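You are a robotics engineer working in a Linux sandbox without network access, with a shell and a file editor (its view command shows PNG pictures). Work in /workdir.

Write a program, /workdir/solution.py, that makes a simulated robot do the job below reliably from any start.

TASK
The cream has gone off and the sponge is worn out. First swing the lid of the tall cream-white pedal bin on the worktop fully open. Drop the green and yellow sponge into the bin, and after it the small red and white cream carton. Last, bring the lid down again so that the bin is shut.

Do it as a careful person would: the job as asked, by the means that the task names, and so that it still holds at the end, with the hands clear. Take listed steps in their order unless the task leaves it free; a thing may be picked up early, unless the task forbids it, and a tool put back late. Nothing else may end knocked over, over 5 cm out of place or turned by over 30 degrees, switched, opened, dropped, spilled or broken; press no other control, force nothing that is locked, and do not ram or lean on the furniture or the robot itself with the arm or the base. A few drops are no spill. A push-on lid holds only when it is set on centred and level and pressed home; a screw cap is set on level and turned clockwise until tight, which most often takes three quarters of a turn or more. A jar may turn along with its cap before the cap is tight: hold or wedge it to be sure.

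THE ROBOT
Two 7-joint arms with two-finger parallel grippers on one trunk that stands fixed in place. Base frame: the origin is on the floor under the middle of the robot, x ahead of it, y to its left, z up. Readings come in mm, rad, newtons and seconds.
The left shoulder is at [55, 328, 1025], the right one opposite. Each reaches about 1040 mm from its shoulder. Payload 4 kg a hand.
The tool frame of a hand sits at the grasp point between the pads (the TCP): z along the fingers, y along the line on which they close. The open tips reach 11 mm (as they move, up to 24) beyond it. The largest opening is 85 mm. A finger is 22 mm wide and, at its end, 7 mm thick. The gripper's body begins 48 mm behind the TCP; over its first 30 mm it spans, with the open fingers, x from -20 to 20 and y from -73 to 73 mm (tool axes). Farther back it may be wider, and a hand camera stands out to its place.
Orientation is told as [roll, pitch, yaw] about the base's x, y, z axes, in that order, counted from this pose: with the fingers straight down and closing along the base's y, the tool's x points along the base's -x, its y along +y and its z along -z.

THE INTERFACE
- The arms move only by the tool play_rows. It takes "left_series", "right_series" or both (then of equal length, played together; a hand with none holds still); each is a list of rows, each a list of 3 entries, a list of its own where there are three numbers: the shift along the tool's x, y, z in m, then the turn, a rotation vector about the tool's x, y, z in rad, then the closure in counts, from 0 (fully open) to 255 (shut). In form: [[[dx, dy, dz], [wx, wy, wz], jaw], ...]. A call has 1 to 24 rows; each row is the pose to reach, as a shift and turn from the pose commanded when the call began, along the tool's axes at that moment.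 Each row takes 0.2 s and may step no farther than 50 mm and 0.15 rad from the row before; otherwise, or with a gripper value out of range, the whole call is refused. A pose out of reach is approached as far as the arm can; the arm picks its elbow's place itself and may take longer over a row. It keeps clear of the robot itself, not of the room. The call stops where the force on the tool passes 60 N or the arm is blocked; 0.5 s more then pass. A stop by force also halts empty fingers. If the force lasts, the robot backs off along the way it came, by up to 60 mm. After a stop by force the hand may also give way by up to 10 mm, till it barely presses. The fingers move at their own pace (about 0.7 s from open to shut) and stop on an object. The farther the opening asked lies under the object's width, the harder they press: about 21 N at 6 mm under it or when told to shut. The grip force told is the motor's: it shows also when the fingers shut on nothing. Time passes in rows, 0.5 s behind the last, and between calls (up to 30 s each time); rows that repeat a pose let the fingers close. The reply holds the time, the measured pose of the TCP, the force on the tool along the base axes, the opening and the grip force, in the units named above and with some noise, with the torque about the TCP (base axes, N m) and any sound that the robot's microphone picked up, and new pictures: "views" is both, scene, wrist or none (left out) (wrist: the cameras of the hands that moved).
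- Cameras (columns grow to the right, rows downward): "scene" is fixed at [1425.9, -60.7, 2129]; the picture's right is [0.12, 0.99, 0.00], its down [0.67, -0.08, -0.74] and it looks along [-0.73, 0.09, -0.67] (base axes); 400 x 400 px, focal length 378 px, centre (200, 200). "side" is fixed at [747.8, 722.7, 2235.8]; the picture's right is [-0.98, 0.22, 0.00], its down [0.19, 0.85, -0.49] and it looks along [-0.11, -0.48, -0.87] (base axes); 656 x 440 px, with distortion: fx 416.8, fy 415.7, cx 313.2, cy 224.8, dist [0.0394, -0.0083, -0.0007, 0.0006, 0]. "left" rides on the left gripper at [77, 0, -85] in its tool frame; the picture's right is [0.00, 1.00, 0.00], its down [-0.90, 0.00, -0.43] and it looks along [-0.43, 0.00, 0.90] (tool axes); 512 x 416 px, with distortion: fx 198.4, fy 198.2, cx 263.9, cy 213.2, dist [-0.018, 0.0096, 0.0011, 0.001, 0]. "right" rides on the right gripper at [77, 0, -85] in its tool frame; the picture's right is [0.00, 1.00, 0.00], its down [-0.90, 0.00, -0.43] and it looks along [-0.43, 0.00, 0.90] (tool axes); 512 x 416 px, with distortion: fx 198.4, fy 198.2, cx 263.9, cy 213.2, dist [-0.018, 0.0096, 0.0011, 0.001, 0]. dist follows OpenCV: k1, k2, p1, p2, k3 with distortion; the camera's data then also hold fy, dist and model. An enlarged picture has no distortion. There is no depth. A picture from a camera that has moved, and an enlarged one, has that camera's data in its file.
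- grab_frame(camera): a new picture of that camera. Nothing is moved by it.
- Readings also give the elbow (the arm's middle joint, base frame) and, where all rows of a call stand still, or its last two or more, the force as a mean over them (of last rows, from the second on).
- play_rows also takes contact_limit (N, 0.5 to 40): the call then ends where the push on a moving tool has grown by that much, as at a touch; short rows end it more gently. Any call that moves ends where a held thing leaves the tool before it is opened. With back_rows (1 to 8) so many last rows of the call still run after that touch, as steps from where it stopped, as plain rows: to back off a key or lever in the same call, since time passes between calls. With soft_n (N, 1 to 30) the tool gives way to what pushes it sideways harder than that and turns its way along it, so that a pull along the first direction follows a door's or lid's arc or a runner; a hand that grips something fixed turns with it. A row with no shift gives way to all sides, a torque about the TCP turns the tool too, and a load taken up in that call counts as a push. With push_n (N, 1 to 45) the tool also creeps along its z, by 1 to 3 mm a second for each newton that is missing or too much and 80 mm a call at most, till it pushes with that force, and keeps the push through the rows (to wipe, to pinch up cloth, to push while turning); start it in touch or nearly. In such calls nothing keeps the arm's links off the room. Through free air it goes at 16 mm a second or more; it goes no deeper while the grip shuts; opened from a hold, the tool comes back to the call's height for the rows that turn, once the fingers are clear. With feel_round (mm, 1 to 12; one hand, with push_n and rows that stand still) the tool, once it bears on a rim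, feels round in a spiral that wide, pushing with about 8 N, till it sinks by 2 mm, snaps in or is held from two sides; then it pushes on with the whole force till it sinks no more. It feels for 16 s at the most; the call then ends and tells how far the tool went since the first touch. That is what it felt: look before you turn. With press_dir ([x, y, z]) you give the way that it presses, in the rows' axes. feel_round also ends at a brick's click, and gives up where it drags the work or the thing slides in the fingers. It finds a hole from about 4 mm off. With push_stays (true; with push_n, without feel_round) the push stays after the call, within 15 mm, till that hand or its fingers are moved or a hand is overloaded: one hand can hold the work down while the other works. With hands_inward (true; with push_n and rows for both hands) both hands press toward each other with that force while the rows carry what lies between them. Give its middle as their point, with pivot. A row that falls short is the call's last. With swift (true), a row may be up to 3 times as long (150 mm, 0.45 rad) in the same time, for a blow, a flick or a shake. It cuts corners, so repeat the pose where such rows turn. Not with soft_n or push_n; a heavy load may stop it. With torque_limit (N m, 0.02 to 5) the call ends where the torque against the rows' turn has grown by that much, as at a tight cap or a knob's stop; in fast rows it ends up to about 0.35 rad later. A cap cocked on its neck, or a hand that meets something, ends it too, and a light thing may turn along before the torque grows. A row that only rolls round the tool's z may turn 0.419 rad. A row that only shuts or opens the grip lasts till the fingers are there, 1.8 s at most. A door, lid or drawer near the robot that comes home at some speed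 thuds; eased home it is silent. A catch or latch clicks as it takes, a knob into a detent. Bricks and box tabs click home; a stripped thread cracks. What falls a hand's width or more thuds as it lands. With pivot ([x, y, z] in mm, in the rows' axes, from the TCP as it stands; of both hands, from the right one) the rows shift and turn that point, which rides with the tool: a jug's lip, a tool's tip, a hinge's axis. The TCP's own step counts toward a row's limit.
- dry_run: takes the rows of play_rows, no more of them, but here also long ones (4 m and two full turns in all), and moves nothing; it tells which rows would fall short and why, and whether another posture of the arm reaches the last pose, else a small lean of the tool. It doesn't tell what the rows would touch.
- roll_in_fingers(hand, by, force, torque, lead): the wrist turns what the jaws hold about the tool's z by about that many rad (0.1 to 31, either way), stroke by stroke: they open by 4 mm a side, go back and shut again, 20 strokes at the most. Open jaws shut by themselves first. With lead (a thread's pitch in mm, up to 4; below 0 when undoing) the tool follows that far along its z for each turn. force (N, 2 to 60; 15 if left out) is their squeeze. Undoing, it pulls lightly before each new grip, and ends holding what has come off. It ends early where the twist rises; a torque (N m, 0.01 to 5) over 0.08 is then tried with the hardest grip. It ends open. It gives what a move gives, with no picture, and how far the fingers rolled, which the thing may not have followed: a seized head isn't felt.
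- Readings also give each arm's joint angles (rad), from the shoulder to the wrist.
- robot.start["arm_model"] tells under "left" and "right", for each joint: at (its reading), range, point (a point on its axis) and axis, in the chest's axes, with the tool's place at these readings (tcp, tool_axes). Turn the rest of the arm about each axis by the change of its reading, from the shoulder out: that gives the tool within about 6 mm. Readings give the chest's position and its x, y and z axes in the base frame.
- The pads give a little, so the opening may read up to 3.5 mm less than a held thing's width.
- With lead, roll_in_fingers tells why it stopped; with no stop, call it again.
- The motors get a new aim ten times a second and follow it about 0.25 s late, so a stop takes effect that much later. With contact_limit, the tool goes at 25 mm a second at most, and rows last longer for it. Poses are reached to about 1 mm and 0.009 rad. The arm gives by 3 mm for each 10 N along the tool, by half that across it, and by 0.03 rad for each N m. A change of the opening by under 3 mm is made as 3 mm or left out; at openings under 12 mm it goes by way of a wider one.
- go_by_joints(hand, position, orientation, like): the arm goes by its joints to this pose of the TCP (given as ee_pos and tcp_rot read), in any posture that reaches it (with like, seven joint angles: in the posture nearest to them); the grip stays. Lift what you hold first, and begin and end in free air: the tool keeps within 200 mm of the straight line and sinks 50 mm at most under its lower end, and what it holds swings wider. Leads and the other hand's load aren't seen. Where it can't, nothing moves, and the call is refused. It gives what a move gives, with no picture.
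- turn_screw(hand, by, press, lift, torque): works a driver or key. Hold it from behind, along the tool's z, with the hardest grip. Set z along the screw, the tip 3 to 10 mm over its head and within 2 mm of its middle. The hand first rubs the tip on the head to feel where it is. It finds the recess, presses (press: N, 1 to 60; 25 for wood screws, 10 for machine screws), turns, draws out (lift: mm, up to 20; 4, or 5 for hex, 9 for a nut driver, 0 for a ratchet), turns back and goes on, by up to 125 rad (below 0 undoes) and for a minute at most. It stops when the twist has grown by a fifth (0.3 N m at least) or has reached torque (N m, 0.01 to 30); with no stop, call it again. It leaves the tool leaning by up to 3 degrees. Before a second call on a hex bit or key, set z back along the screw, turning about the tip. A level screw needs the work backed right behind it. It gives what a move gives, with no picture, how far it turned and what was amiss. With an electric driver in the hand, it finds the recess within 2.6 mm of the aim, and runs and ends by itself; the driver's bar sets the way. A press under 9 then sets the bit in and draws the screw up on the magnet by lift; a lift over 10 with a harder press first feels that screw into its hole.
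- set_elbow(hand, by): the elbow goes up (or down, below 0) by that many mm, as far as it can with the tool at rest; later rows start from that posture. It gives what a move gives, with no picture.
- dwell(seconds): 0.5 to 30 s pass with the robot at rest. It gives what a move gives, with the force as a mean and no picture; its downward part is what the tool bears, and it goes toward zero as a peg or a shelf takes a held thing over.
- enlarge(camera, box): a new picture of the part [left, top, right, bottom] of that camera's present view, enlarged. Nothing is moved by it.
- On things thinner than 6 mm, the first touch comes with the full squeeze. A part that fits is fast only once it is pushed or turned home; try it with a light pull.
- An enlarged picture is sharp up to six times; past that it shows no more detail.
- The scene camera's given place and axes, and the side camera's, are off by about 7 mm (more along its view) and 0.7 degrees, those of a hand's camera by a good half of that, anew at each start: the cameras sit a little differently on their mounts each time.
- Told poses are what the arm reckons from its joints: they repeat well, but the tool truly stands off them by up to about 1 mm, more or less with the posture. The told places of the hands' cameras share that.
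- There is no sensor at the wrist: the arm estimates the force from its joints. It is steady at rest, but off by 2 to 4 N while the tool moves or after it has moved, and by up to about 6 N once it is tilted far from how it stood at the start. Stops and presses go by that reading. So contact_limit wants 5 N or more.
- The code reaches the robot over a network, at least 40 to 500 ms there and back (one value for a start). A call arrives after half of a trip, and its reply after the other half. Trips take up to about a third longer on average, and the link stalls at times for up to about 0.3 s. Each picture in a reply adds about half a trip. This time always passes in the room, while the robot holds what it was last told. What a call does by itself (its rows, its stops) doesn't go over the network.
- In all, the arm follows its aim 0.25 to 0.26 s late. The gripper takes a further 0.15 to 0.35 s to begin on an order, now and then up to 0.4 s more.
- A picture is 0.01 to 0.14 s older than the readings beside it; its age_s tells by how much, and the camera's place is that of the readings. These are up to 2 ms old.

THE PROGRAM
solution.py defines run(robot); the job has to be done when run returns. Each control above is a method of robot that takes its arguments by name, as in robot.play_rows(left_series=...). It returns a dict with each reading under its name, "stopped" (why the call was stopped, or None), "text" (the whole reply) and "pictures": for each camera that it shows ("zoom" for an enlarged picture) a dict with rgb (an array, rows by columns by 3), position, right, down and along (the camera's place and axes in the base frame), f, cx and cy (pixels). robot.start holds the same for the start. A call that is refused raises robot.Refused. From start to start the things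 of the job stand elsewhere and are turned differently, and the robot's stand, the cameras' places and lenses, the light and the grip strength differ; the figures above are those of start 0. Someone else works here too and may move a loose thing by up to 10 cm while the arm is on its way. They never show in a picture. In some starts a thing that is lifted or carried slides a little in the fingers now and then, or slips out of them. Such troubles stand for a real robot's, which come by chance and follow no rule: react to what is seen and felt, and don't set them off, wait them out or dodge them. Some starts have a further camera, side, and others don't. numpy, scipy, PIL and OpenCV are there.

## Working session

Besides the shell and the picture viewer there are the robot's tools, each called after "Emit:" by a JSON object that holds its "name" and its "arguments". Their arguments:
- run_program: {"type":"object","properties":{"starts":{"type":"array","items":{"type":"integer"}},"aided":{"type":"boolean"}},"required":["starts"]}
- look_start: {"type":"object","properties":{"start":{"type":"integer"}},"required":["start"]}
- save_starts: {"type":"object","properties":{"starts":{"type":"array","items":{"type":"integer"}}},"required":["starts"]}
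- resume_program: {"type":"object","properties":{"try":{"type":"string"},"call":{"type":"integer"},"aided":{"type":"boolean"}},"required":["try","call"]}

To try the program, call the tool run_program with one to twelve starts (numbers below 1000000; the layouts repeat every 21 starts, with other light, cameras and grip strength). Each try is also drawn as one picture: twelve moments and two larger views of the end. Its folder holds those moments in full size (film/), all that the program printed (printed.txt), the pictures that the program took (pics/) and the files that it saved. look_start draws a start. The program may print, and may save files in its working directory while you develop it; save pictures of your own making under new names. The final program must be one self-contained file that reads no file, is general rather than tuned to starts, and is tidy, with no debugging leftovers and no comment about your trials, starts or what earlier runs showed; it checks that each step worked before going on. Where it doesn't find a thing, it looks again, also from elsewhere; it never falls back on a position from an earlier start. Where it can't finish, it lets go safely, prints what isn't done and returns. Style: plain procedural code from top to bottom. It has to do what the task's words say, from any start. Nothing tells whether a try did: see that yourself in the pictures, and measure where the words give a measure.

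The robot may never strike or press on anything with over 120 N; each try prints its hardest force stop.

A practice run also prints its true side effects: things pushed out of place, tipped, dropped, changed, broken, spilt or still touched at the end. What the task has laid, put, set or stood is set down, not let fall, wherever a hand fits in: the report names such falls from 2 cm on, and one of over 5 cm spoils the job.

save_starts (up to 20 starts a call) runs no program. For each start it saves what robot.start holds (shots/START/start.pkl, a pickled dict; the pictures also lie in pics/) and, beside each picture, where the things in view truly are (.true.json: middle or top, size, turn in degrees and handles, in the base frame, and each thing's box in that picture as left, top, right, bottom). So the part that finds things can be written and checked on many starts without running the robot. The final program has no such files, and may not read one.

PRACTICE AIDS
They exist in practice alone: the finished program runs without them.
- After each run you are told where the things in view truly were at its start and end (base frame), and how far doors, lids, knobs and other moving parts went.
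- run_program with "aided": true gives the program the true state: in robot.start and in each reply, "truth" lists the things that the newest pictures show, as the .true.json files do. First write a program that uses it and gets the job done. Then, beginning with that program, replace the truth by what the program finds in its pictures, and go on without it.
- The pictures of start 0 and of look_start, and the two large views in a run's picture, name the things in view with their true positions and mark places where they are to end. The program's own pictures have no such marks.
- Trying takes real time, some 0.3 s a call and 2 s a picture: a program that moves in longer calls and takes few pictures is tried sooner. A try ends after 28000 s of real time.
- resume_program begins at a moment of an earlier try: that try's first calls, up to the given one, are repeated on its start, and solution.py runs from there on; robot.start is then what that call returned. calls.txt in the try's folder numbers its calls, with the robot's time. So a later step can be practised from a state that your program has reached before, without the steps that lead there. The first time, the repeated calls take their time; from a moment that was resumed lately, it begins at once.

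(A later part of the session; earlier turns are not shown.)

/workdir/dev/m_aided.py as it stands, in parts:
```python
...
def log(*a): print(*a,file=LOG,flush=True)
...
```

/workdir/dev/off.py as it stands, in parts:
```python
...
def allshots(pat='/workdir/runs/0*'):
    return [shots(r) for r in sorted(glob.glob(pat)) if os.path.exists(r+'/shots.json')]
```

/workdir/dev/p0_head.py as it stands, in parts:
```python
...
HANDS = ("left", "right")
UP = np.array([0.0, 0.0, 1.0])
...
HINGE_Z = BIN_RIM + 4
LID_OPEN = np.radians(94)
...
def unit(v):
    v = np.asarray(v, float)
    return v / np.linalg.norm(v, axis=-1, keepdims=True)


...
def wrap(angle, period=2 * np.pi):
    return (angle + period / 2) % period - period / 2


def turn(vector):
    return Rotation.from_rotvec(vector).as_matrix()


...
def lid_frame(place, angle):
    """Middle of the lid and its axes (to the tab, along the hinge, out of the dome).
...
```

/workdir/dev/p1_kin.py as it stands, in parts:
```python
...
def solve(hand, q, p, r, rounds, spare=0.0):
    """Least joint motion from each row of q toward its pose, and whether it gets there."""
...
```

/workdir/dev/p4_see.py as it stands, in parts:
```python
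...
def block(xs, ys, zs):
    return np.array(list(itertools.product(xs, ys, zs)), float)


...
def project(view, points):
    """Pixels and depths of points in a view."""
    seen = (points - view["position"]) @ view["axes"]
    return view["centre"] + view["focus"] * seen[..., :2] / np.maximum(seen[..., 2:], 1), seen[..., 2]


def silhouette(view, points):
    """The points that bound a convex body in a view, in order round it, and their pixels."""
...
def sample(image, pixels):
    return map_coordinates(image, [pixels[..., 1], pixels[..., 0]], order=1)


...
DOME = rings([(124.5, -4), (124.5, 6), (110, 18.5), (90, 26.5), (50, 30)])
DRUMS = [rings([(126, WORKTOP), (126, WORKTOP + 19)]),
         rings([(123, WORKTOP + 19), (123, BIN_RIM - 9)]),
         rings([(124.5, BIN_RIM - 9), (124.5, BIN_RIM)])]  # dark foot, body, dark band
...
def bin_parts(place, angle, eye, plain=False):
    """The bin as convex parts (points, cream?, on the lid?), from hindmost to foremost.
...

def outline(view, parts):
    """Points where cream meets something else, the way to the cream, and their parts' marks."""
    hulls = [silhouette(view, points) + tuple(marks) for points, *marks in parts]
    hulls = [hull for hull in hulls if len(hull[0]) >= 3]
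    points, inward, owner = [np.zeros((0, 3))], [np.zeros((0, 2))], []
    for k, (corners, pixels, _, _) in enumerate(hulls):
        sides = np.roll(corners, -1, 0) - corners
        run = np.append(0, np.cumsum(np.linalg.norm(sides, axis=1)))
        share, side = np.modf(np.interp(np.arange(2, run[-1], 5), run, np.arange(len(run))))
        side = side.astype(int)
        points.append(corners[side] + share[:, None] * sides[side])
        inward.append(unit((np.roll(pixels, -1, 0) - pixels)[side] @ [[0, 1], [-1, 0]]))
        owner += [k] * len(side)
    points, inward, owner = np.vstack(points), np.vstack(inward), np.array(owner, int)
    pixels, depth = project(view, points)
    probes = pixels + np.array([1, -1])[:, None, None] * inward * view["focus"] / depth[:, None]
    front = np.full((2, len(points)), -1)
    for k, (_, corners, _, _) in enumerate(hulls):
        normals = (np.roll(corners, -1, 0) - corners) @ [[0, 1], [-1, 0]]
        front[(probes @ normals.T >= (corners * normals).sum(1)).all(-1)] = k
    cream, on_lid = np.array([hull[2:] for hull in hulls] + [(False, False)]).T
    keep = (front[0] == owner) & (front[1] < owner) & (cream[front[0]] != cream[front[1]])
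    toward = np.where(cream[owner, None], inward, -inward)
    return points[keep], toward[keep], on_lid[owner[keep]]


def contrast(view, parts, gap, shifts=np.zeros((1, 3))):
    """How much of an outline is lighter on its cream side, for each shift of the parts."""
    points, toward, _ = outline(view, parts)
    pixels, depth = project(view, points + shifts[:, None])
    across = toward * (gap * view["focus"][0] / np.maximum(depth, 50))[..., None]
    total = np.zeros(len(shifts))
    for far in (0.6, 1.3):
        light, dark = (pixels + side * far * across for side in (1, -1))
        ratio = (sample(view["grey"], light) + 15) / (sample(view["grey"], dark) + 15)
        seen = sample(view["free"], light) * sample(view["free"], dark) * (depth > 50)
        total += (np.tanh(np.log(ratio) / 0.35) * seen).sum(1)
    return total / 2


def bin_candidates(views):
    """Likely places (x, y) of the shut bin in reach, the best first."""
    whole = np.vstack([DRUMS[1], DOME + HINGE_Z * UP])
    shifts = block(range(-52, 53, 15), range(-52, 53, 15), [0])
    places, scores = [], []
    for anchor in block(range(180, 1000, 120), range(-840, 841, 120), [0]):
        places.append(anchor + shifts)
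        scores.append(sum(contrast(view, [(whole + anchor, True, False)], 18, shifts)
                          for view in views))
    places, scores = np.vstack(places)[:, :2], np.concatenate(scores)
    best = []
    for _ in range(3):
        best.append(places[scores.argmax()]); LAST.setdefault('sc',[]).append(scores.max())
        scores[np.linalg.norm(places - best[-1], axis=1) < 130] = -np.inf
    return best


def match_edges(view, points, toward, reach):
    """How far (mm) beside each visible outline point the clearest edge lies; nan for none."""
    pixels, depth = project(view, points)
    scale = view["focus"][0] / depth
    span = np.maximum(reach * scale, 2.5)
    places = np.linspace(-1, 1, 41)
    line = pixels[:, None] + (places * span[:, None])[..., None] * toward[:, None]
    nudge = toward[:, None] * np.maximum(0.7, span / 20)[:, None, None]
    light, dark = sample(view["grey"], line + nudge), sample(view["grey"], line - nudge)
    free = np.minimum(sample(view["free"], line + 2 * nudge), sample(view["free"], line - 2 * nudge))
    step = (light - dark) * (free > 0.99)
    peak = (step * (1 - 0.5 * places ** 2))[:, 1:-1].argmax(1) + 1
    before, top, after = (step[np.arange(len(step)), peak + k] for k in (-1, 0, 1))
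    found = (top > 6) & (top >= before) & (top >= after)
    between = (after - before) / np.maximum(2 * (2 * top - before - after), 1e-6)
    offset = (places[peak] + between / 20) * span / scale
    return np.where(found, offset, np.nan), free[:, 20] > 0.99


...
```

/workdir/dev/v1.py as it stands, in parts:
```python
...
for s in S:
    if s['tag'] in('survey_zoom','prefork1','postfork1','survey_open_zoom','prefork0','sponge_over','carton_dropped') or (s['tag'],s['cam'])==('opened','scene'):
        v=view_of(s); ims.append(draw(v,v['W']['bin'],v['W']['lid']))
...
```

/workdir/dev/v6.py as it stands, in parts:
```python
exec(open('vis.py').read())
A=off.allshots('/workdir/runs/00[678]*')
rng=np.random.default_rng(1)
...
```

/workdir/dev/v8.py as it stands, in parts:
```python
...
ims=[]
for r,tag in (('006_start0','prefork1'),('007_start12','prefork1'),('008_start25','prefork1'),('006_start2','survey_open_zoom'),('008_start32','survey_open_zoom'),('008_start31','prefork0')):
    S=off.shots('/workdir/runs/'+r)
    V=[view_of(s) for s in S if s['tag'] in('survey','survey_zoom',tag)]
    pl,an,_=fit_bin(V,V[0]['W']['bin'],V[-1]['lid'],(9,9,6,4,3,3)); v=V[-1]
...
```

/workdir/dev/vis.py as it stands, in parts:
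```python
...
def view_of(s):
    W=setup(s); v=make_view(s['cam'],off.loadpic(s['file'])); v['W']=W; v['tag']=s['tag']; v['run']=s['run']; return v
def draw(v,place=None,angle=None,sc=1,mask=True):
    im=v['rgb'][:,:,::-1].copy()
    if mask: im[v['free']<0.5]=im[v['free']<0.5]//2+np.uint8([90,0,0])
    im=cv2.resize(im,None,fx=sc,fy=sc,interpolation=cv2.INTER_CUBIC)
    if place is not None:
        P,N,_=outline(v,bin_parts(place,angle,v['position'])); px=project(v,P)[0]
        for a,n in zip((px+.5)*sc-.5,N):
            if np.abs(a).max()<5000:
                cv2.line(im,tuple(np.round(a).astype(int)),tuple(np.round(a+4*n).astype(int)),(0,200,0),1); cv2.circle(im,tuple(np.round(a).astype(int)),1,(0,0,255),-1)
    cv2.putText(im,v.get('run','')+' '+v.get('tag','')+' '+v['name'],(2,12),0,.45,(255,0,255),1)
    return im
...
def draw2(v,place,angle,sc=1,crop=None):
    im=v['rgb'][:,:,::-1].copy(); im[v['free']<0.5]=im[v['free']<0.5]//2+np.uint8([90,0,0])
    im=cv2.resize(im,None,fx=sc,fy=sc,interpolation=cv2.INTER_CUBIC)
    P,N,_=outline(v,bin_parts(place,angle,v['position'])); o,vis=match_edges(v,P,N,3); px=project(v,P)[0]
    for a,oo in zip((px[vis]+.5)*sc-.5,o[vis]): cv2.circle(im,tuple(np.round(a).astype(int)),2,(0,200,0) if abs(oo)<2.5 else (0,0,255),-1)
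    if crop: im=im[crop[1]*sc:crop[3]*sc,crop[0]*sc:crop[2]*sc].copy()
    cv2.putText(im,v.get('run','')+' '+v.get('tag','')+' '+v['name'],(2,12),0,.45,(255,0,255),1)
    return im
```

View /tmp/m.png

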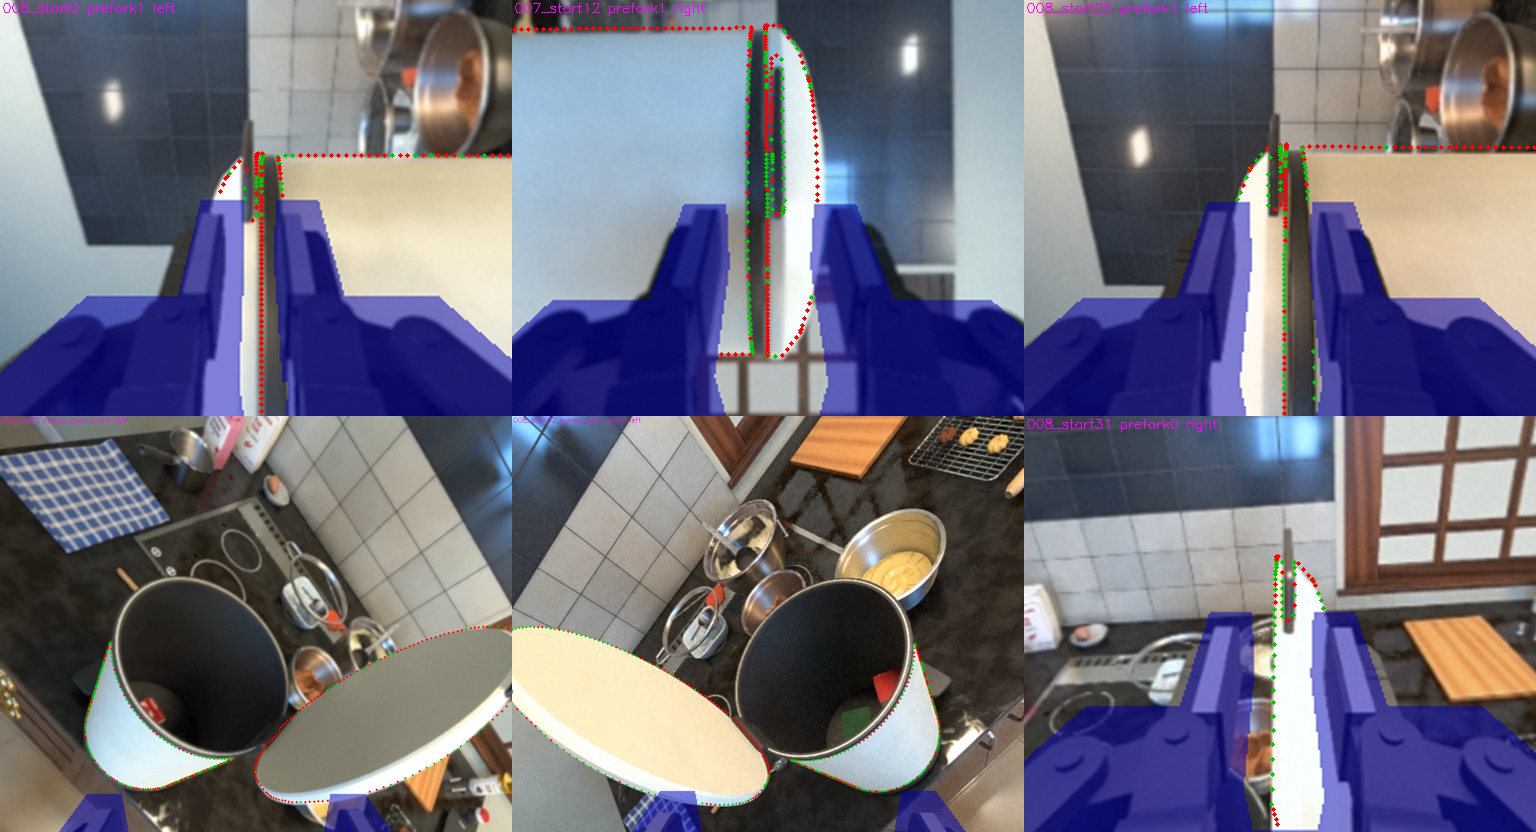

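```bash
cd /workdir/dev; python3 - <<'E'
s=open('p4_see.py').read()
a=s.index("def outline("); b=s.index("def bin_candidates(")
s=s[:a]+'''def outline(view, parts):
    """The visible edges of convex parts that should show in a picture.

    Returns points on them, the way (in pixels) to their lighter side, whether that side is
    certain, and whether they move with the lid.
    """
    hulls = [silhouette(view, points) + tuple(marks) for points, *marks in parts]
    hulls = [hull for hull in hulls if len(hull[0]) >= 3]
    points, inward, owner = [np.zeros((0, 3))], [np.zeros((0, 2))], []
    for k, (corners, pixels, _, _) in enumerate(hulls):
        sides = np.roll(corners, -1, 0) - corners
        lengths = np.linalg.norm(np.cross(sides, unit(corners - view["position"])), axis=1)
        run = np.append(0, np.cumsum(lengths))
        share, side = np.modf(np.interp(np.arange(2, run[-1], 4), run, np.arange(len(run))))
        side = side.astype(int)
        points.append(corners[side] + share[:, None] * sides[side])
        inward.append(unit((np.roll(pixels, -1, 0) - pixels)[side] @ [[0, 1], [-1, 0]]))
        owner += [k] * len(side)
    points, inward, owner = np.vstack(points), np.vstack(inward), np.array(owner, int)
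    pixels, depth = project(view, points)
    probes = pixels + np.array([1, -1])[:, None, None] * inward * view["focus"] / depth[:, None]
    front = np.full((2, len(points)), -1)
    for k, (_, corners, _, _) in enumerate(hulls):
        normals = (np.roll(corners, -1, 0) - corners) @ [[0, 1], [-1, 0]]
        front[(probes @ normals.T >= (corners * normals).sum(1)).all(-1)] = k
    inner, outer = front
    cream, on_lid = np.array([hull[2:] for hull in hulls] + [(False, False)]).T
    keep = (inner == owner) & (outer < owner)
    keep &= (cream[inner] != cream[outer]) | (on_lid[inner] & (outer < 0))
    toward = np.where(cream[owner, None], inward, -inward)
    return points[keep], toward[keep], outer[keep] >= 0, on_lid[owner[keep]]


def contrast(view, parts, gap, shifts=np.zeros((1, 3))):
    """How much of an outline is lighter on its light side, for each shift of the parts."""
    points, toward, _, _ = outline(view, parts)
    pixels, depth = project(view, points + shifts[:, None])
    across = toward * (gap * view["focus"][0] / np.maximum(depth, 50))[..., None]
    total = np.zeros(len(shifts))
    for far in (0.6, 1.3):
        light, dark = (pixels + side * far * across for side in (1, -1))
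        ratio = (sample(view["grey"], light) + 15) / (sample(view["grey"], dark) + 15)
        seen = sample(view["free"], light) * sample(view["free"], dark) * (depth > 50)
        total += (np.tanh(np.log(ratio) / 0.35) * seen).sum(1)
    return total / 2


'''+s[b:]
a=s.index("def match_edges(")
s=s[:a]+'''def match_edges(view, points, toward, certain, reach):
    """How far (mm) beside each outline point the clearest edge lies, and which are in view."""
    pixels, depth = project(view, points)
    scale = view["focus"][0] / depth
    span = np.maximum(reach * scale, 2.5)
    places = np.linspace(-1, 1, 41)
    line = pixels[:, None] + (places * span[:, None])[..., None] * toward[:, None]
    nudge = toward[:, None] * np.maximum(0.8, span / 20)[:, None, None]
    step = sample(view["grey"], line + nudge) - sample(view["grey"], line - nudge)
    step = np.where(certain[:, None], step, np.maximum(step, -0.6 * step))
    free = sample(view["free"], line + 2 * nudge) * sample(view["free"], line - 2 * nudge) > 0.99
    peak = (step * free * (1 - 0.5 * places ** 2))[:, 1:-1].argmax(1) + 1
    before, top, after = (step[np.arange(len(step)), peak + k] for k in (-1, 0, 1))
    found = (top > 5) & (top >= before) & (top >= after) & free[:, 20]
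    between = (after - before) / np.maximum(2 * (2 * top - before - after), 1e-6)
    return np.where(found, (places[peak] + between / 20) * span / scale, np.nan), free[:, 20]


def remount(view, fix):
    """A view whose camera is shifted and turned a little on its mount."""
    return dict(view, position=view["position"] + view["axes"] @ fix[:3],
                axes=view["axes"] @ turn(fix[3:]))


def fit_bin(views, place, angle, doubt, plain=False):
    """Fit the bin's place and its lid's angle to the edges in views.

    doubt: how far off the given x, y, heading and angle may be. The errors of the cameras'
    mounts are fitted along. Also returns these, and the share of each view's outline that its
    picture bears out.
    """
    names = sorted({view["name"] for view in views})
    spread = np.concatenate([doubt] + [MOUNT_ERROR[name in HANDS] for name in names])
    first = np.append(place, [angle] + [0] * 6 * len(names))
    guess = first.copy()
    for reach in (18, 18, 12, 12, 8, 8, 5, 4, 3, 3):
        normal, right, shares = np.diag(spread ** -2.0), (first - guess) / spread ** 2, []
        middle, axes = lid_frame(guess[:3], 0.0)
        for view in views:
            k = 4 + 6 * names.index(view["name"])
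            view = remount(view, guess[k:k + 6])
            parts = bin_parts(guess[:3], guess[3], view["position"], plain)
            points, toward, certain, on_lid = outline(view, parts)
            offset, visible = match_edges(view, points, toward, certain, reach)
            shares.append(np.sum(~np.isnan(offset)) / (visible.sum() + 10))
            sight, along = points - view["position"], view["axes"][:, 2]
            across = toward @ view["axes"][:, :2].T
            across -= np.outer((across * sight).sum(1) / (sight @ along), along)
            rows = np.zeros((len(points), len(guess)))
            rows[:, :2] = across[:, :2]
            rows[:, 2] = np.cross(points - middle, across)[:, 2]
            rows[:, 3] = on_lid * (np.cross(across, points - middle + 125 * axes[:, 0]) @ axes[:, 1])
            rows[:, k:k + 3] = -across @ view["axes"]
            rows[:, k + 3:k + 6] = np.cross(across, sight) @ view["axes"]
            noise = np.hypot(2.5, 2 * (sight @ along) / view["focus"][0])
            weight = np.nan_to_num(1 / noise ** 2 / (1 + (offset / (0.4 * reach)) ** 2))
            normal += rows.T @ (rows * weight[:, None])
            right += rows.T @ np.nan_to_num(offset * weight)
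        guess += np.linalg.solve(normal, right)
    return guess[:3], guess[3], dict(zip(names, guess[4:].reshape(-1, 6))), np.array(shares)


LAST = {}
MOUNT_ERROR = ([4.5, 4.5, 8, 0.008, 0.008, 0.008], [2.5, 2.5, 3, 0.0045, 0.0045, 0.0045])
'''
open('p4_see.py','w').write(s)
s=open('vis.py').read()
s=s.replace("P,N,_=outline(v,bin_parts(place,angle,v['position'])); o,vis=match_edges(v,P,N,3)","P,N,C,_=outline(v,bin_parts(place,angle,v['position'])); o,vis=match_edges(v,P,N,C,3)").replace("P,N,_=outline","P,N,_,_=outline").replace("abs(oo)<2.5","abs(oo)<25")
open('vis.py','w').write(s)
E
cat > v7.py <<'E'
exec(open('vis.py').read())
A=off.allshots('/workdir/runs/00[678]*')
rng=np.random.default_rng(1)
whole=np.vstack([DRUMS[1], DOME + HINGE_Z * UP])
def tabpos(pl,an):
    m,ax=lid_frame(pl,an); return m+ax@[135,0,2],ax
def err(pl,an,W):
    p,_=tabpos(pl,an); q,ax=tabpos(W['bin'],W['lid']); return '%4.0f%3.0f%3.0f'%tuple((p-q)@ax)
def shs(s): return ' '+' '.join('%2.0f'%(a*100) for a in s)
for S in A:
    FIX={}
    def get(*tags): return [remount(view_of(s),FIX.get(s['cam'],np.zeros(6))) for s in S if s['tag'] in tags]
    V=get('survey_zoom','survey'); W=V[0]['W']
    pl=np.append(W['bin'][:2]+rng.uniform(-45,45,2),0.)
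    sh=block(range(-70,71,7),range(-70,71,7),[0])
    pl+=sh[sum(contrast(v,[(whole+pl*[1,1,0],True,False)],10,sh) for v in V).argmax()]
    pl,_,fx,_=fit_bin(V,pl,0.0,[30,30,1e-3,1e-4],True)
    U=[remount(v,fx[v['name']]) for v in V]
    ys=np.radians(np.arange(0,360,3))
    sc=np.array([sum(contrast(v,bin_parts([*pl[:2],y],0.0,v['position']),3)[0] for v in U) for y in ys])
    pl[2]=ys[sc.argmax()]; second=sc[np.abs(wrap(ys-pl[2]))>.4].max()
    pl,_,FIX,sh=fit_bin(V,pl,0.0,[10,10,.05,1e-4]); out=['m%3.0f'%(sc.max()-second)+err(pl,0.,W)+shs(sh)]
    F=get('prefork1')[-1:]; p1,_,_,sh=fit_bin(F,pl,0.0,[4,4,.015,1e-4]); out.append(err(p1,0.,F[0]['W'])+shs(sh))
    out[-1]+=' bad'+shs([fit_bin(F,pl+d,0.0,[4,4,.015,1e-4])[3][0] for d in ([40,0,0],[0,40,0],[-40,0,0],[0,-40,0])])
    if get('postfork1'):
        P=get('postfork1')[-1:]; p2,an,_,sh=fit_bin(P,pl,LID_OPEN,[2,2,.01,.03]); out.append('%.1f'%(np.degrees(an-P[0]['W']['lid']))+shs(sh))
    if get('prefork0'):
        F=get('prefork0')[-1:]
        p2,an,_,sh=fit_bin(F,pl,LID_OPEN,[4,4,.015,.02]); out.append(err(p2,an,F[0]['W'])+shs(sh))
        out[-1]+=' bad'+shs([fit_bin(F,pl+d,LID_OPEN,[4,4,.015,.02])[3][0] for d in ([40,0,0],[0,40,0],[-40,0,0],[0,-40,0])])
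    print(V[0]['run'][2:].replace('start','').ljust(4),'|'.join(out))
E
export OMP_NUM_THREADS=1 OPENBLAS_NUM_THREADS=1; time python3 v7.py
```

```text
6_0  m 38  -2 -1  0 62 71 70 78|  -3 -1  0 56 bad 20 20 20 12|0.5 35
6_1  m 45   3  4  0 73 78 65 71|   3  3  0 48 bad 15 10 24 28|0.6 39|  -0  8 -1 48 bad 10  4  3 15
6_2  m 39  -1  3  0 70 82 65 69|  -2  3  0 41 bad 38 15 50 17|0.1 50|   0  2  2 36 bad 22 25 33 11
6_3  m 26   1  1  0 75 72 60 71|  -2  1  0 61 bad 21 45 14 54|0.3 59|  -2-22-34 27 bad 31 22 12 29
7_12 m 84   2 -3  0 62 74 64 77|  -0 -1  0 50 bad 22 14 25 21|0.6 43|  -0  0  1 38 bad 10  8  2 12
7_3  m  3   1  1  0 70 73 72 78|  -0  0  0 74 bad 16 56 19 73|0.8 40|  -0  1  0 65 bad 18 36  9 18
7_4  m 30  -1 -2  0 65 77 77 80|  -3 -3  0 68 bad 57 25 75 25|0.9 55
7_6  m 91  -3 -2  0 73 79 65 72|  -4 -1  0 52 bad 26 10 48 16|0.1 63|   0  1  3 72 bad 35 26 39 15
7_8  m 31   0  2  0 69 80 74 78|  -0  0  0 62 bad 40 21 65 16|0.5 56|   0  3  2 60 bad 10 17 16 11
7_9  m 32  -2  4  0 70 80 65 73|  -2  4  0 64 bad 17 22 44 22|0.1 48|   0  1  5 59 bad 10  5  7 17
8_25 m 37   0 -1  0 66 80 75 85|  -2 -2  0 70 bad 46 20 59 17|0.3 56|  -0 -0  1 67 bad 36 22 34 24
8_28 m 64   1  1  0 75 79 66 63|  -1  3  0 59 bad 19 28 34 44|0.8 67|   0 -2  2 67 bad 45 22 54  7
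8_31 m 92  -3 -0  0 77 85 71 75|  -3  1  0 47 bad 47 28 50 14|0.4 44|   0 -2  4 57 bad 42 33 45 12
8_32 m 27   0 -1  0 63 75 73 80|  -1 -1  0 73 bad 57 11 71 22|0.3 59|  -0 -0  1 35 bad 35 16 46 10
8_35 m 29  -1  2  0 75 79 77 82|  -1  1  0 71 bad 62 20 78 34|0.7 68|   0  2  4 64 bad 46 11 51 36
8_38 m 91   1 -4  0 75 81 73 73|  -1 -4  0 60 bad 25 26 60 27|0.4 66|  -0 -2  0 53 bad 56 16 47 39
real	0m57.066s
user	0m56.410s
sys	0m0.788s
```

```bash
cd /workdir/dev && wc -l *.py && cat p0_head.py p1_kin.py
```

```text
   15 aid.py
   64 base.py
   21 e1.py
   40 fake.py
   22 kin.py
  116 m_aided.py
   35 off.py
   98 p0_head.py
  287 p1_kin.py
  117 p2_move.py
  200 p3_plan.py
  238 p4_see.py
   17 t1.py
   13 t2.py
   20 t3.py
   18 t4.py
   14 t5.py
   17 t6.py
    9 t7.py
   14 t8.py
    7 v1.py
   22 v2.py
   22 v3.py
   31 v4.py
   12 v5.py
   25 v6.py
   31 v7.py
    8 v8.py
   41 vis.py
 1574 total
"""Open the pedal bin by its tab, drop in the sponge and then the cream carton, and shut it.

Lengths are in mm and angles in rad, in the base frame unless said otherwise. A pose is a
position and a matrix whose columns are the tool's axes.
"""
import itertools

import cv2
import numpy as np
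from scipy.ndimage import map_coordinates
from scipy.optimize import least_squares
from scipy.sparse.csgraph import dijkstra
from scipy.spatial.transform import Rotation

HANDS = ("left", "right")
UP = np.array([0.0, 0.0, 1.0])
TOOL_DOWN = np.diag([-1.0, 1.0, -1.0])

WORKTOP = 900.0
OVER_CLUTTER = WORKTOP + 125  # only the bin stands much higher than this
ROOMY = 55.0  # clearance wanted for moves by the joints

BIN_RADIUS = 124.0
BIN_RIM = WORKTOP + 345
HINGE_Z = BIN_RIM + 4
LID_OPEN = np.radians(94)
TAB_REACH = 147.0  # from the middle of the lid
TAB_HALF_WIDTH = 37.0
FORK_PLAY = np.radians(1.8)  # by which the lid lags behind the fingers that lift it

FULL_OPENING = 85.0
TIP_REACH = 23.0  # of nearly shut fingers, beyond the TCP
CAMERA_PLACE = np.array([77.0, 0.0, -85.0])  # in the tool frame

ARM = {}  # kinematic model of each arm
NOW = {}  # latest readings
JAW = {}  # closure last ordered for each hand
WORLD = {}  # what is known of the bin and the things
RNG = np.random.default_rng(0)


# ---------------------------------------------------------------- geometry

def unit(v):
    v = np.asarray(v, float)
    return v / np.linalg.norm(v, axis=-1, keepdims=True)


def heading(angle):
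    return np.stack([np.cos(angle), np.sin(angle), np.zeros_like(angle)], -1)


def azimuth(v):
    return np.arctan2(v[..., 1], v[..., 0])


def wrap(angle, period=2 * np.pi):
    return (angle + period / 2) % period - period / 2


def turn(vector):
    return Rotation.from_rotvec(vector).as_matrix()


def turn_vector(matrix):
    return Rotation.from_matrix(matrix).as_rotvec()


def tool_axes(z, x):
    """Tool axes with the fingers along z and the camera on the side of x."""
    z = unit(z)
    x = unit(x - z * np.dot(x, z))
    return np.column_stack([x, np.cross(z, x), z])


def steps_through(poses, step, step_turn):
    """Poses at even steps along the straight moves from the first pose through the others."""
    out = []
    for (p0, r0), (p1, r1) in zip(poses, poses[1:]):
        w = turn_vector(r0.T @ r1)
        n = int(max(np.linalg.norm(p1 - p0) / step, np.linalg.norm(w) / step_turn)) + 1
        share = np.arange(1, n + 1)[:, None] / n
        out += zip(p0 + share * (p1 - p0), r0 @ turn(share * w))
    return out


def lid_frame(place, angle):
    """Middle of the lid and its axes (to the tab, along the hinge, out of the dome).

    The bin's place is (x, y, heading of its front). The angle may be an array.
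    """
    front = heading(place[2])
    cos, sin = np.cos(angle)[..., None], np.sin(angle)[..., None]
    radial, normal = front * cos + UP * sin, UP * cos - front * sin
    hinge = np.array([place[0], place[1], HINGE_Z]) - 125 * front
    return hinge + 125 * radial, np.stack([radial, np.cross(normal, radial), normal], -1)


# ---------------------------------------------------------------- the arms

def load_arms(start):
    chest, axes = np.array(start["chest position"]), np.array(start["chest axes"]).T
    for hand, model in start["arm_model"].items():
        joint_axes = unit(np.array(model["axis"]) @ axes.T)
        points = np.array(model["point"] + [model["tcp"]]) @ axes.T + chest
        cross = np.array([np.cross(np.eye(3), a) for a in joint_axes])
        ARM[hand] = {
            "at": np.array(model["at"]), "range": np.array(model["range"]).T, "axes": joint_axes,
            "foot": points[0], "shoulder": points[1], "links": np.diff(points, axis=0),
            "cross": cross, "cross2": cross @ cross,
            "tool": Rotation.from_matrix(axes @ np.array(model["tool_axes"]).T).as_matrix()}


def forward(hand, q):
    """For rows of joint angles: TCP, tool axes, a point on each joint and each joint's axis."""
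    arm = ARM[hand]
    change = (np.atleast_2d(q) - arm["at"])[..., None, None]
    turns = np.eye(3) + np.sin(change) * arm["cross"] + (1 - np.cos(change)) * arm["cross2"]
    r = np.tile(np.eye(3), (len(turns), 1, 1))
    p = np.tile(arm["foot"], (len(turns), 1))
    points, axes = [], []
    for j in range(7):
        points.append(p)
        axes.append(r @ arm["axes"][j])
        r = r @ turns[:, j]
        p = p + r @ arm["links"][j]
    return p, r @ arm["tool"], np.stack(points, 1), np.stack(axes, 1)


def solve(hand, q, p, r, rounds, spare=0.0):
    """Least joint motion from each row of q toward its pose, and whether it gets there."""
    low, high = ARM[hand]["range"]
    for k in range(rounds + 1):
        at_p, at_r, points, axes = forward(hand, q)
        error = np.hstack([(p - at_p) / 400, turn_vector(r @ at_r.transpose(0, 2, 1))])
        if k == rounds:
            return q, np.linalg.norm(error, axis=1) < 0.004
        jacobian = np.concatenate([np.cross(axes, at_p[:, None] - points) / 400, axes], 2)
        square = jacobian.transpose(0, 2, 1) @ jacobian + 5e-4 * np.eye(6)
        change = (jacobian @ np.linalg.solve(square, error[..., None]))[..., 0]
        change /= np.maximum(1, np.abs(change).max(1, keepdims=True) / 0.5)
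        q = np.clip(q + change, low + spare, high - spare)


def postures(hand, poses, tries):
    """Various postures that reach the poses, each with the number of its pose."""
    p, r = (np.array(part) for part in zip(*poses))
    wrist = p - 310 * r[:, :, 2]
    near = np.flatnonzero(np.linalg.norm(wrist - ARM[hand]["shoulder"], axis=1) < 730)
    if not len(near):
        return np.zeros((0, 7)), near
    which = np.repeat(near, tries)
    seeds = joints(hand) + RNG.normal(0, 1, (len(which), 7)) * [0.9, 0.7, 1.2, 0.4, 1.5, 1.0, 1.8]
    seeds[::tries] = joints(hand)
    q, reached = solve(hand, np.clip(seeds, *ARM[hand]["range"]), p[which], r[which], 30, 0.15)
    return q[reached], which[reached]


def follow(hand, q, paths):
    """Joints along each path of poses as the arm itself would take them, and their strain."""
    low, high = ARM[hand]["range"]
    trail, fine = [q], np.ones(len(q), bool)
    for p, r in zip(paths[0].swapaxes(0, 1), paths[1].swapaxes(0, 1)):
        q, reached = solve(hand, q, p, r, 3)
        trail.append(q)
        fine &= reached
    trail = np.stack(trail, 1)
    spare = np.minimum(trail - low, high - trail).min(2)
    jump = np.abs(np.diff(trail, axis=1)).max(axis=(1, 2))
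    fine &= (spare.min(1) >= np.minimum(0.08, spare[:, 0])) & (jump < 0.5)
    strain = 24 * np.maximum(0, 0.55 - spare.min(1)) ** 2 + 6 * np.maximum(0, jump - 0.2)
    return trail, np.where(fine, strain, np.inf)


def stack_paths(paths):
    """Paths of poses as two arrays, the short ones padded with their last pose."""
    n = max(map(len, paths))
    padded = [path + path[-1:] * (n - len(path)) for path in paths]
    return tuple(np.array([[pose[k] for pose in path] for path in padded]) for k in (0, 1))


# ---------------------------------------------------------------- clearance

def arm_balls(hand, q, opening=None):
    """Balls that cover the arm: 0-4 upper arm, 5-8 forearm, 9-10 wrist, the last 4 fingers."""
    p, r, points, _ = forward(hand, q)
    shoulder, elbow, wrist = points[:, 1], points[:, 3], points[:, 5]
    arm = [shoulder + (elbow - shoulder) * k / 4 for k in range(5)]
    arm += [elbow + (wrist - elbow) * k / 4 for k in range(1, 5)]
    y = (opening or NOW[hand + "_gripper_width"]) / 2
    on_tool = np.array([
        [0, 0, -240, 52], [0, 0, -175, 50], [0, 0, -120, 44], [0, 0, -75, 28],
        [82, -32, -97, 26], [82, 32, -97, 26], [0, -30 - y / 2, -62, 24], [0, 30 + y / 2, -62, 24],
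        [0, -y - 12, -28, 16], [0, y + 12, -28, 16], [0, -y - 3, 0, 12], [0, y + 3, 0, 12]])
    centres = np.concatenate([np.stack(arm, 1), p[:, None] + on_tool[:, :3] @ r.swapaxes(1, 2)], 1)
    return centres, np.concatenate([[68, 58, 55, 58, 68, 56, 50, 52, 60], on_tool[:, 3]])


def box_gap(offsets, half):
    out = np.abs(offsets) - half
    return np.linalg.norm(np.maximum(out, 0), axis=-1) + np.minimum(out.max(-1), 0)


def drum_gap(offsets, radius, bottom, top):
    flat = np.stack([np.hypot(offsets[..., 0], offsets[..., 1]),
                     offsets[..., 2] - (top + bottom) / 2], -1)
    return box_gap(flat, [radius, (top - bottom) / 2])


def bin_gap(points, angle):
    """Distance of rows of points from the bin, with its lid at one angle or one for each row."""
    place = WORLD["bin"]
    body = (points - [place[0], place[1], 0]) @ lid_frame(place, 0.0)[1]
    middle, axes = lid_frame(place, np.broadcast_to(angle, len(points)))
    lid = (points - middle[:, None]) @ axes
    return np.minimum.reduce([
        drum_gap(body, BIN_RADIUS + 2, WORKTOP, BIN_RIM),
        box_gap(body - [145, 0, WORKTOP + 25], [28, 42, 25]),
        drum_gap(lid, BIN_RADIUS, -4, 14), drum_gap(lid, 100, 0, 32),
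        box_gap(lid - [130, 0, 2], [TAB_REACH - 130, 40, 3])])


def clearance(hand, q, angle=None, opening=None, low=False, at_tab=False, load=None):
    """Least gap between the arm and anything else, for each row of joint angles.

    low: the hand may come down to the worktop. at_tab: its fingers may touch the lid.
    load: balls (tool frame) that cover what the hand holds.
    """
    centres, radii = arm_balls(hand, q, opening)
    floor = centres[..., 2] - radii - OVER_CLUTTER
    if low:
        floor[:, 11:] += OVER_CLUTTER - WORKTOP - 10
    gaps = [floor[:, 4:-4 if low else None] + 15]
    if WORLD["bin"] is None:
        gaps.append(centres[:, 9:, 2] - radii[9:] - BIN_RIM - 30)
    else:
        to_bin = bin_gap(centres, WORLD["lid"] if angle is None else angle) - radii
        gaps.append(to_bin[:, :-4] + 10 if at_tab else to_bin)
    gaps.append(drum_gap(centres - [-50, 0, 0], 35, 700, 1500) - radii)
    gaps.append(box_gap(centres - [-45, 0, 1550], [100, 110, 70]) - radii)
    gaps.append(drum_gap(centres[:, 4:] - ARM[hand]["shoulder"], 55, -300, 50) - radii[4:])
    own = np.linalg.norm(centres[:, 10:, None] - centres[:, None, 1:4], axis=-1)
    gaps.append((own - radii[1:4]).min(-1) - radii[10:])
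    other, other_radii = arm_balls(other_hand(hand), joints(other_hand(hand)))
    for centre, radius in zip(other[0], other_radii):
        gaps.append(np.linalg.norm(centres - centre, axis=-1) - radii - radius - 15)
    if load is not None:
        p, r, _, _ = forward(hand, q)
        held = p[:, None] + load[:, :3] @ r.swapaxes(1, 2)
        gaps.append(bin_gap(held, WORLD["lid"]) - load[:, 3])
        if not low:
            gaps.append(held[..., 2] - load[:, 3] - OVER_CLUTTER + 15)
    return np.min([gap.min(1) for gap in gaps], axis=0)


def crowding(hand, trails, need, angles=None, **how):
    """Cost of passing close to things along each trail of joints; endless under `need`."""
    n, m = trails.shape[:2]
    if not n:
        return np.zeros(0)
    angle = None if angles is None else np.tile(angles, n)
    gap = clearance(hand, trails.reshape(-1, 7), angle, **how).reshape(n, m).min(1)
    return np.where(gap >= need, np.maximum(0, need + 35 - gap) / 25, np.inf)


def elbow_rise(hand, q):
    """Height of the elbow over the line from shoulder to wrist. Joint moves keep it positive."""
    points = forward(hand, q)[2]
    upper, line = points[:, 3] - points[:, 1], unit(points[:, 5] - points[:, 1])
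    return upper[:, 2] - line[:, 2] * (upper * line).sum(1)


def effort(hand, q):
    """Cost of going to each posture by the joints."""
    rise = elbow_rise(hand, q)
    cost = 0.25 * np.linalg.norm(q - joints(hand), axis=1) + np.maximum(0, 50 - rise) / 60
    return np.where(rise > 5, cost, np.inf)


def ways_out(hand, q, **how):
    """A posture and those that straight moves of the tool reach from it, with their costs."""
    p, r = pose_of(hand, q)
    ways = [d for d in itertools.product((-1, 0, 1), repeat=3) if any(d)]
    ways = unit(ways + [-r[:, 2], (ARM[hand]["shoulder"] - p) * [1, 1, 0]])
    shifts = np.vstack([ways * far for far in (40, 90, 150, 230, 320)])
    paths = stack_paths([[(p + shift * k / 10, r) for k in range(1, 11)] for shift in shifts])
    trails, cost = follow(hand, np.tile(q, (len(shifts), 1)), paths)
    gaps = clearance(hand, trails.reshape(-1, 7), **how).reshape(len(shifts), -1)
    cost += 0.3 + np.linalg.norm(shifts, axis=1) / 200 + np.maximum(0, 100 - gaps[:, -1]) / 40
    cost[(gaps.min(1) < np.minimum(gaps[:, 0] - 2, 25)) | (gaps[:, -1] < ROOMY)] = np.inf
    return np.vstack([q, trails[:, -1]]), np.append(max(0, ROOMY - gaps[0, 0]) / 3, cost)


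def joint_distance(a, b):
    return np.linalg.norm((a - b) * [1.5, 1.5, 1.0, 1.2, 0.7, 0.7, 0.4], axis=-1)


def free_stretch(a, b, is_free):
    """The postures on the joint move from a to b, up to the first that is not free."""
    line = np.linspace(a, b, int(joint_distance(a, b) / 0.04) + 2)
    free = is_free(line)
    return line if free.all() else line[:free.argmin()]


def is_open(a, b, is_free):
    stretch = free_stretch(a, b, is_free)
    return len(stretch) > 0 and np.allclose(stretch[-1], b)


def grow_trees(hand, firsts, lasts, is_free):
    """Corners of a way from one set of postures to another, by two random trees, or None."""
    trees = [[[q] for q in firsts], [[q] for q in lasts]]  # each entry: the way from a root
    for k in range(1200):
        target = firsts[0] + (lasts[0] - firsts[0]) * RNG.random()
        target += RNG.normal(0, RNG.uniform(0.2, 1.2), 7)
        target = np.clip(target, *(ARM[hand]["range"] + [[0.3], [-0.3]]))
        for second, tree in enumerate(trees[::1 if k % 2 else -1]):
            way = tree[joint_distance(np.array([way[-1] for way in tree]), target).argmin()]
            stretch = free_stretch(way[-1], target, is_free)
            if len(stretch) < 4:
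                break
            tree.append(way + [stretch[-1]])
            if second and np.allclose(stretch[-1], target):
                return trees[0][-1] + trees[1][-1][-2::-1]
            target = stretch[-1]
    return None


def pull_tight(way, is_free):
    """Shorten a way in joint space by dropping corners or drawing them in."""
    for _ in range(4):
        for k in range(len(way) - 2, 0, -1):
            before, corner, after = way[k - 1:k + 2]
            if is_open(before, after, is_free):
                del way[k]
                continue
            for share in (0.6, 0.3, 0.15):
                q = corner + share * ((before + after) / 2 - corner)
                if is_open(before, q, is_free) and is_open(q, after, is_free):
                    way[k] = q
                    break
    return way


def find_route(hand, goal, barred, **how):
    """Corners of a free way in joint space, or None. It passes none of the barred postures.

    From or to a cramped posture, it begins or ends a straight move of the tool away from it.
    """
    ends = np.array([joints(hand), goal])
    end_gaps, end_rises = clearance(hand, ends, **how), elbow_rise(hand, ends)

    def is_free(q):
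        away = np.abs(q[:, None] - ends).max(-1)
        need = np.minimum(ROOMY - 10, (end_gaps - 3 + 50 * away).min(1))
        rise = np.minimum(0, (end_rises - 15 + 40 * away).min(1))
        free = (clearance(hand, q, **how) >= need) & (elbow_rise(hand, q) >= rise)
        for posture in barred:
            free &= np.abs(q - posture).max(1) > 0.2
        return free

    sets = []
    for end in ends:
        q, cost = ways_out(hand, end, **how)
        cost[~is_free(q)] = np.inf
        best = [k for k in np.argsort(cost)[:25] if cost[k] < cost.min() + 2]
        if not best:
            return None
        sets.append((q[best], cost[best]))
    (firsts, first_cost), (lasts, last_cost) = sets
    cost = first_cost[:, None] + last_cost + joint_distance(firsts[:, None], lasts)
    for a, b in zip(*np.unravel_index(np.argsort(cost, axis=None)[:80], cost.shape)):
        if is_open(firsts[a], lasts[b], is_free):
            return [firsts[a], lasts[b]]
    way = grow_trees(hand, firsts, lasts, is_free)
    return way and pull_tight(way, is_free)


def foresee(hand, poses, need, angles=None, **how):
    """Posture in which the arm would end if it went through these poses now, or None."""
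    trail, cost = follow(hand, joints(hand)[None], stack_paths([poses]))
    cost += crowding(hand, trail[:, 1:], need, angles, **how)
    return trail[0, -1] if cost[0] < np.inf else None
```

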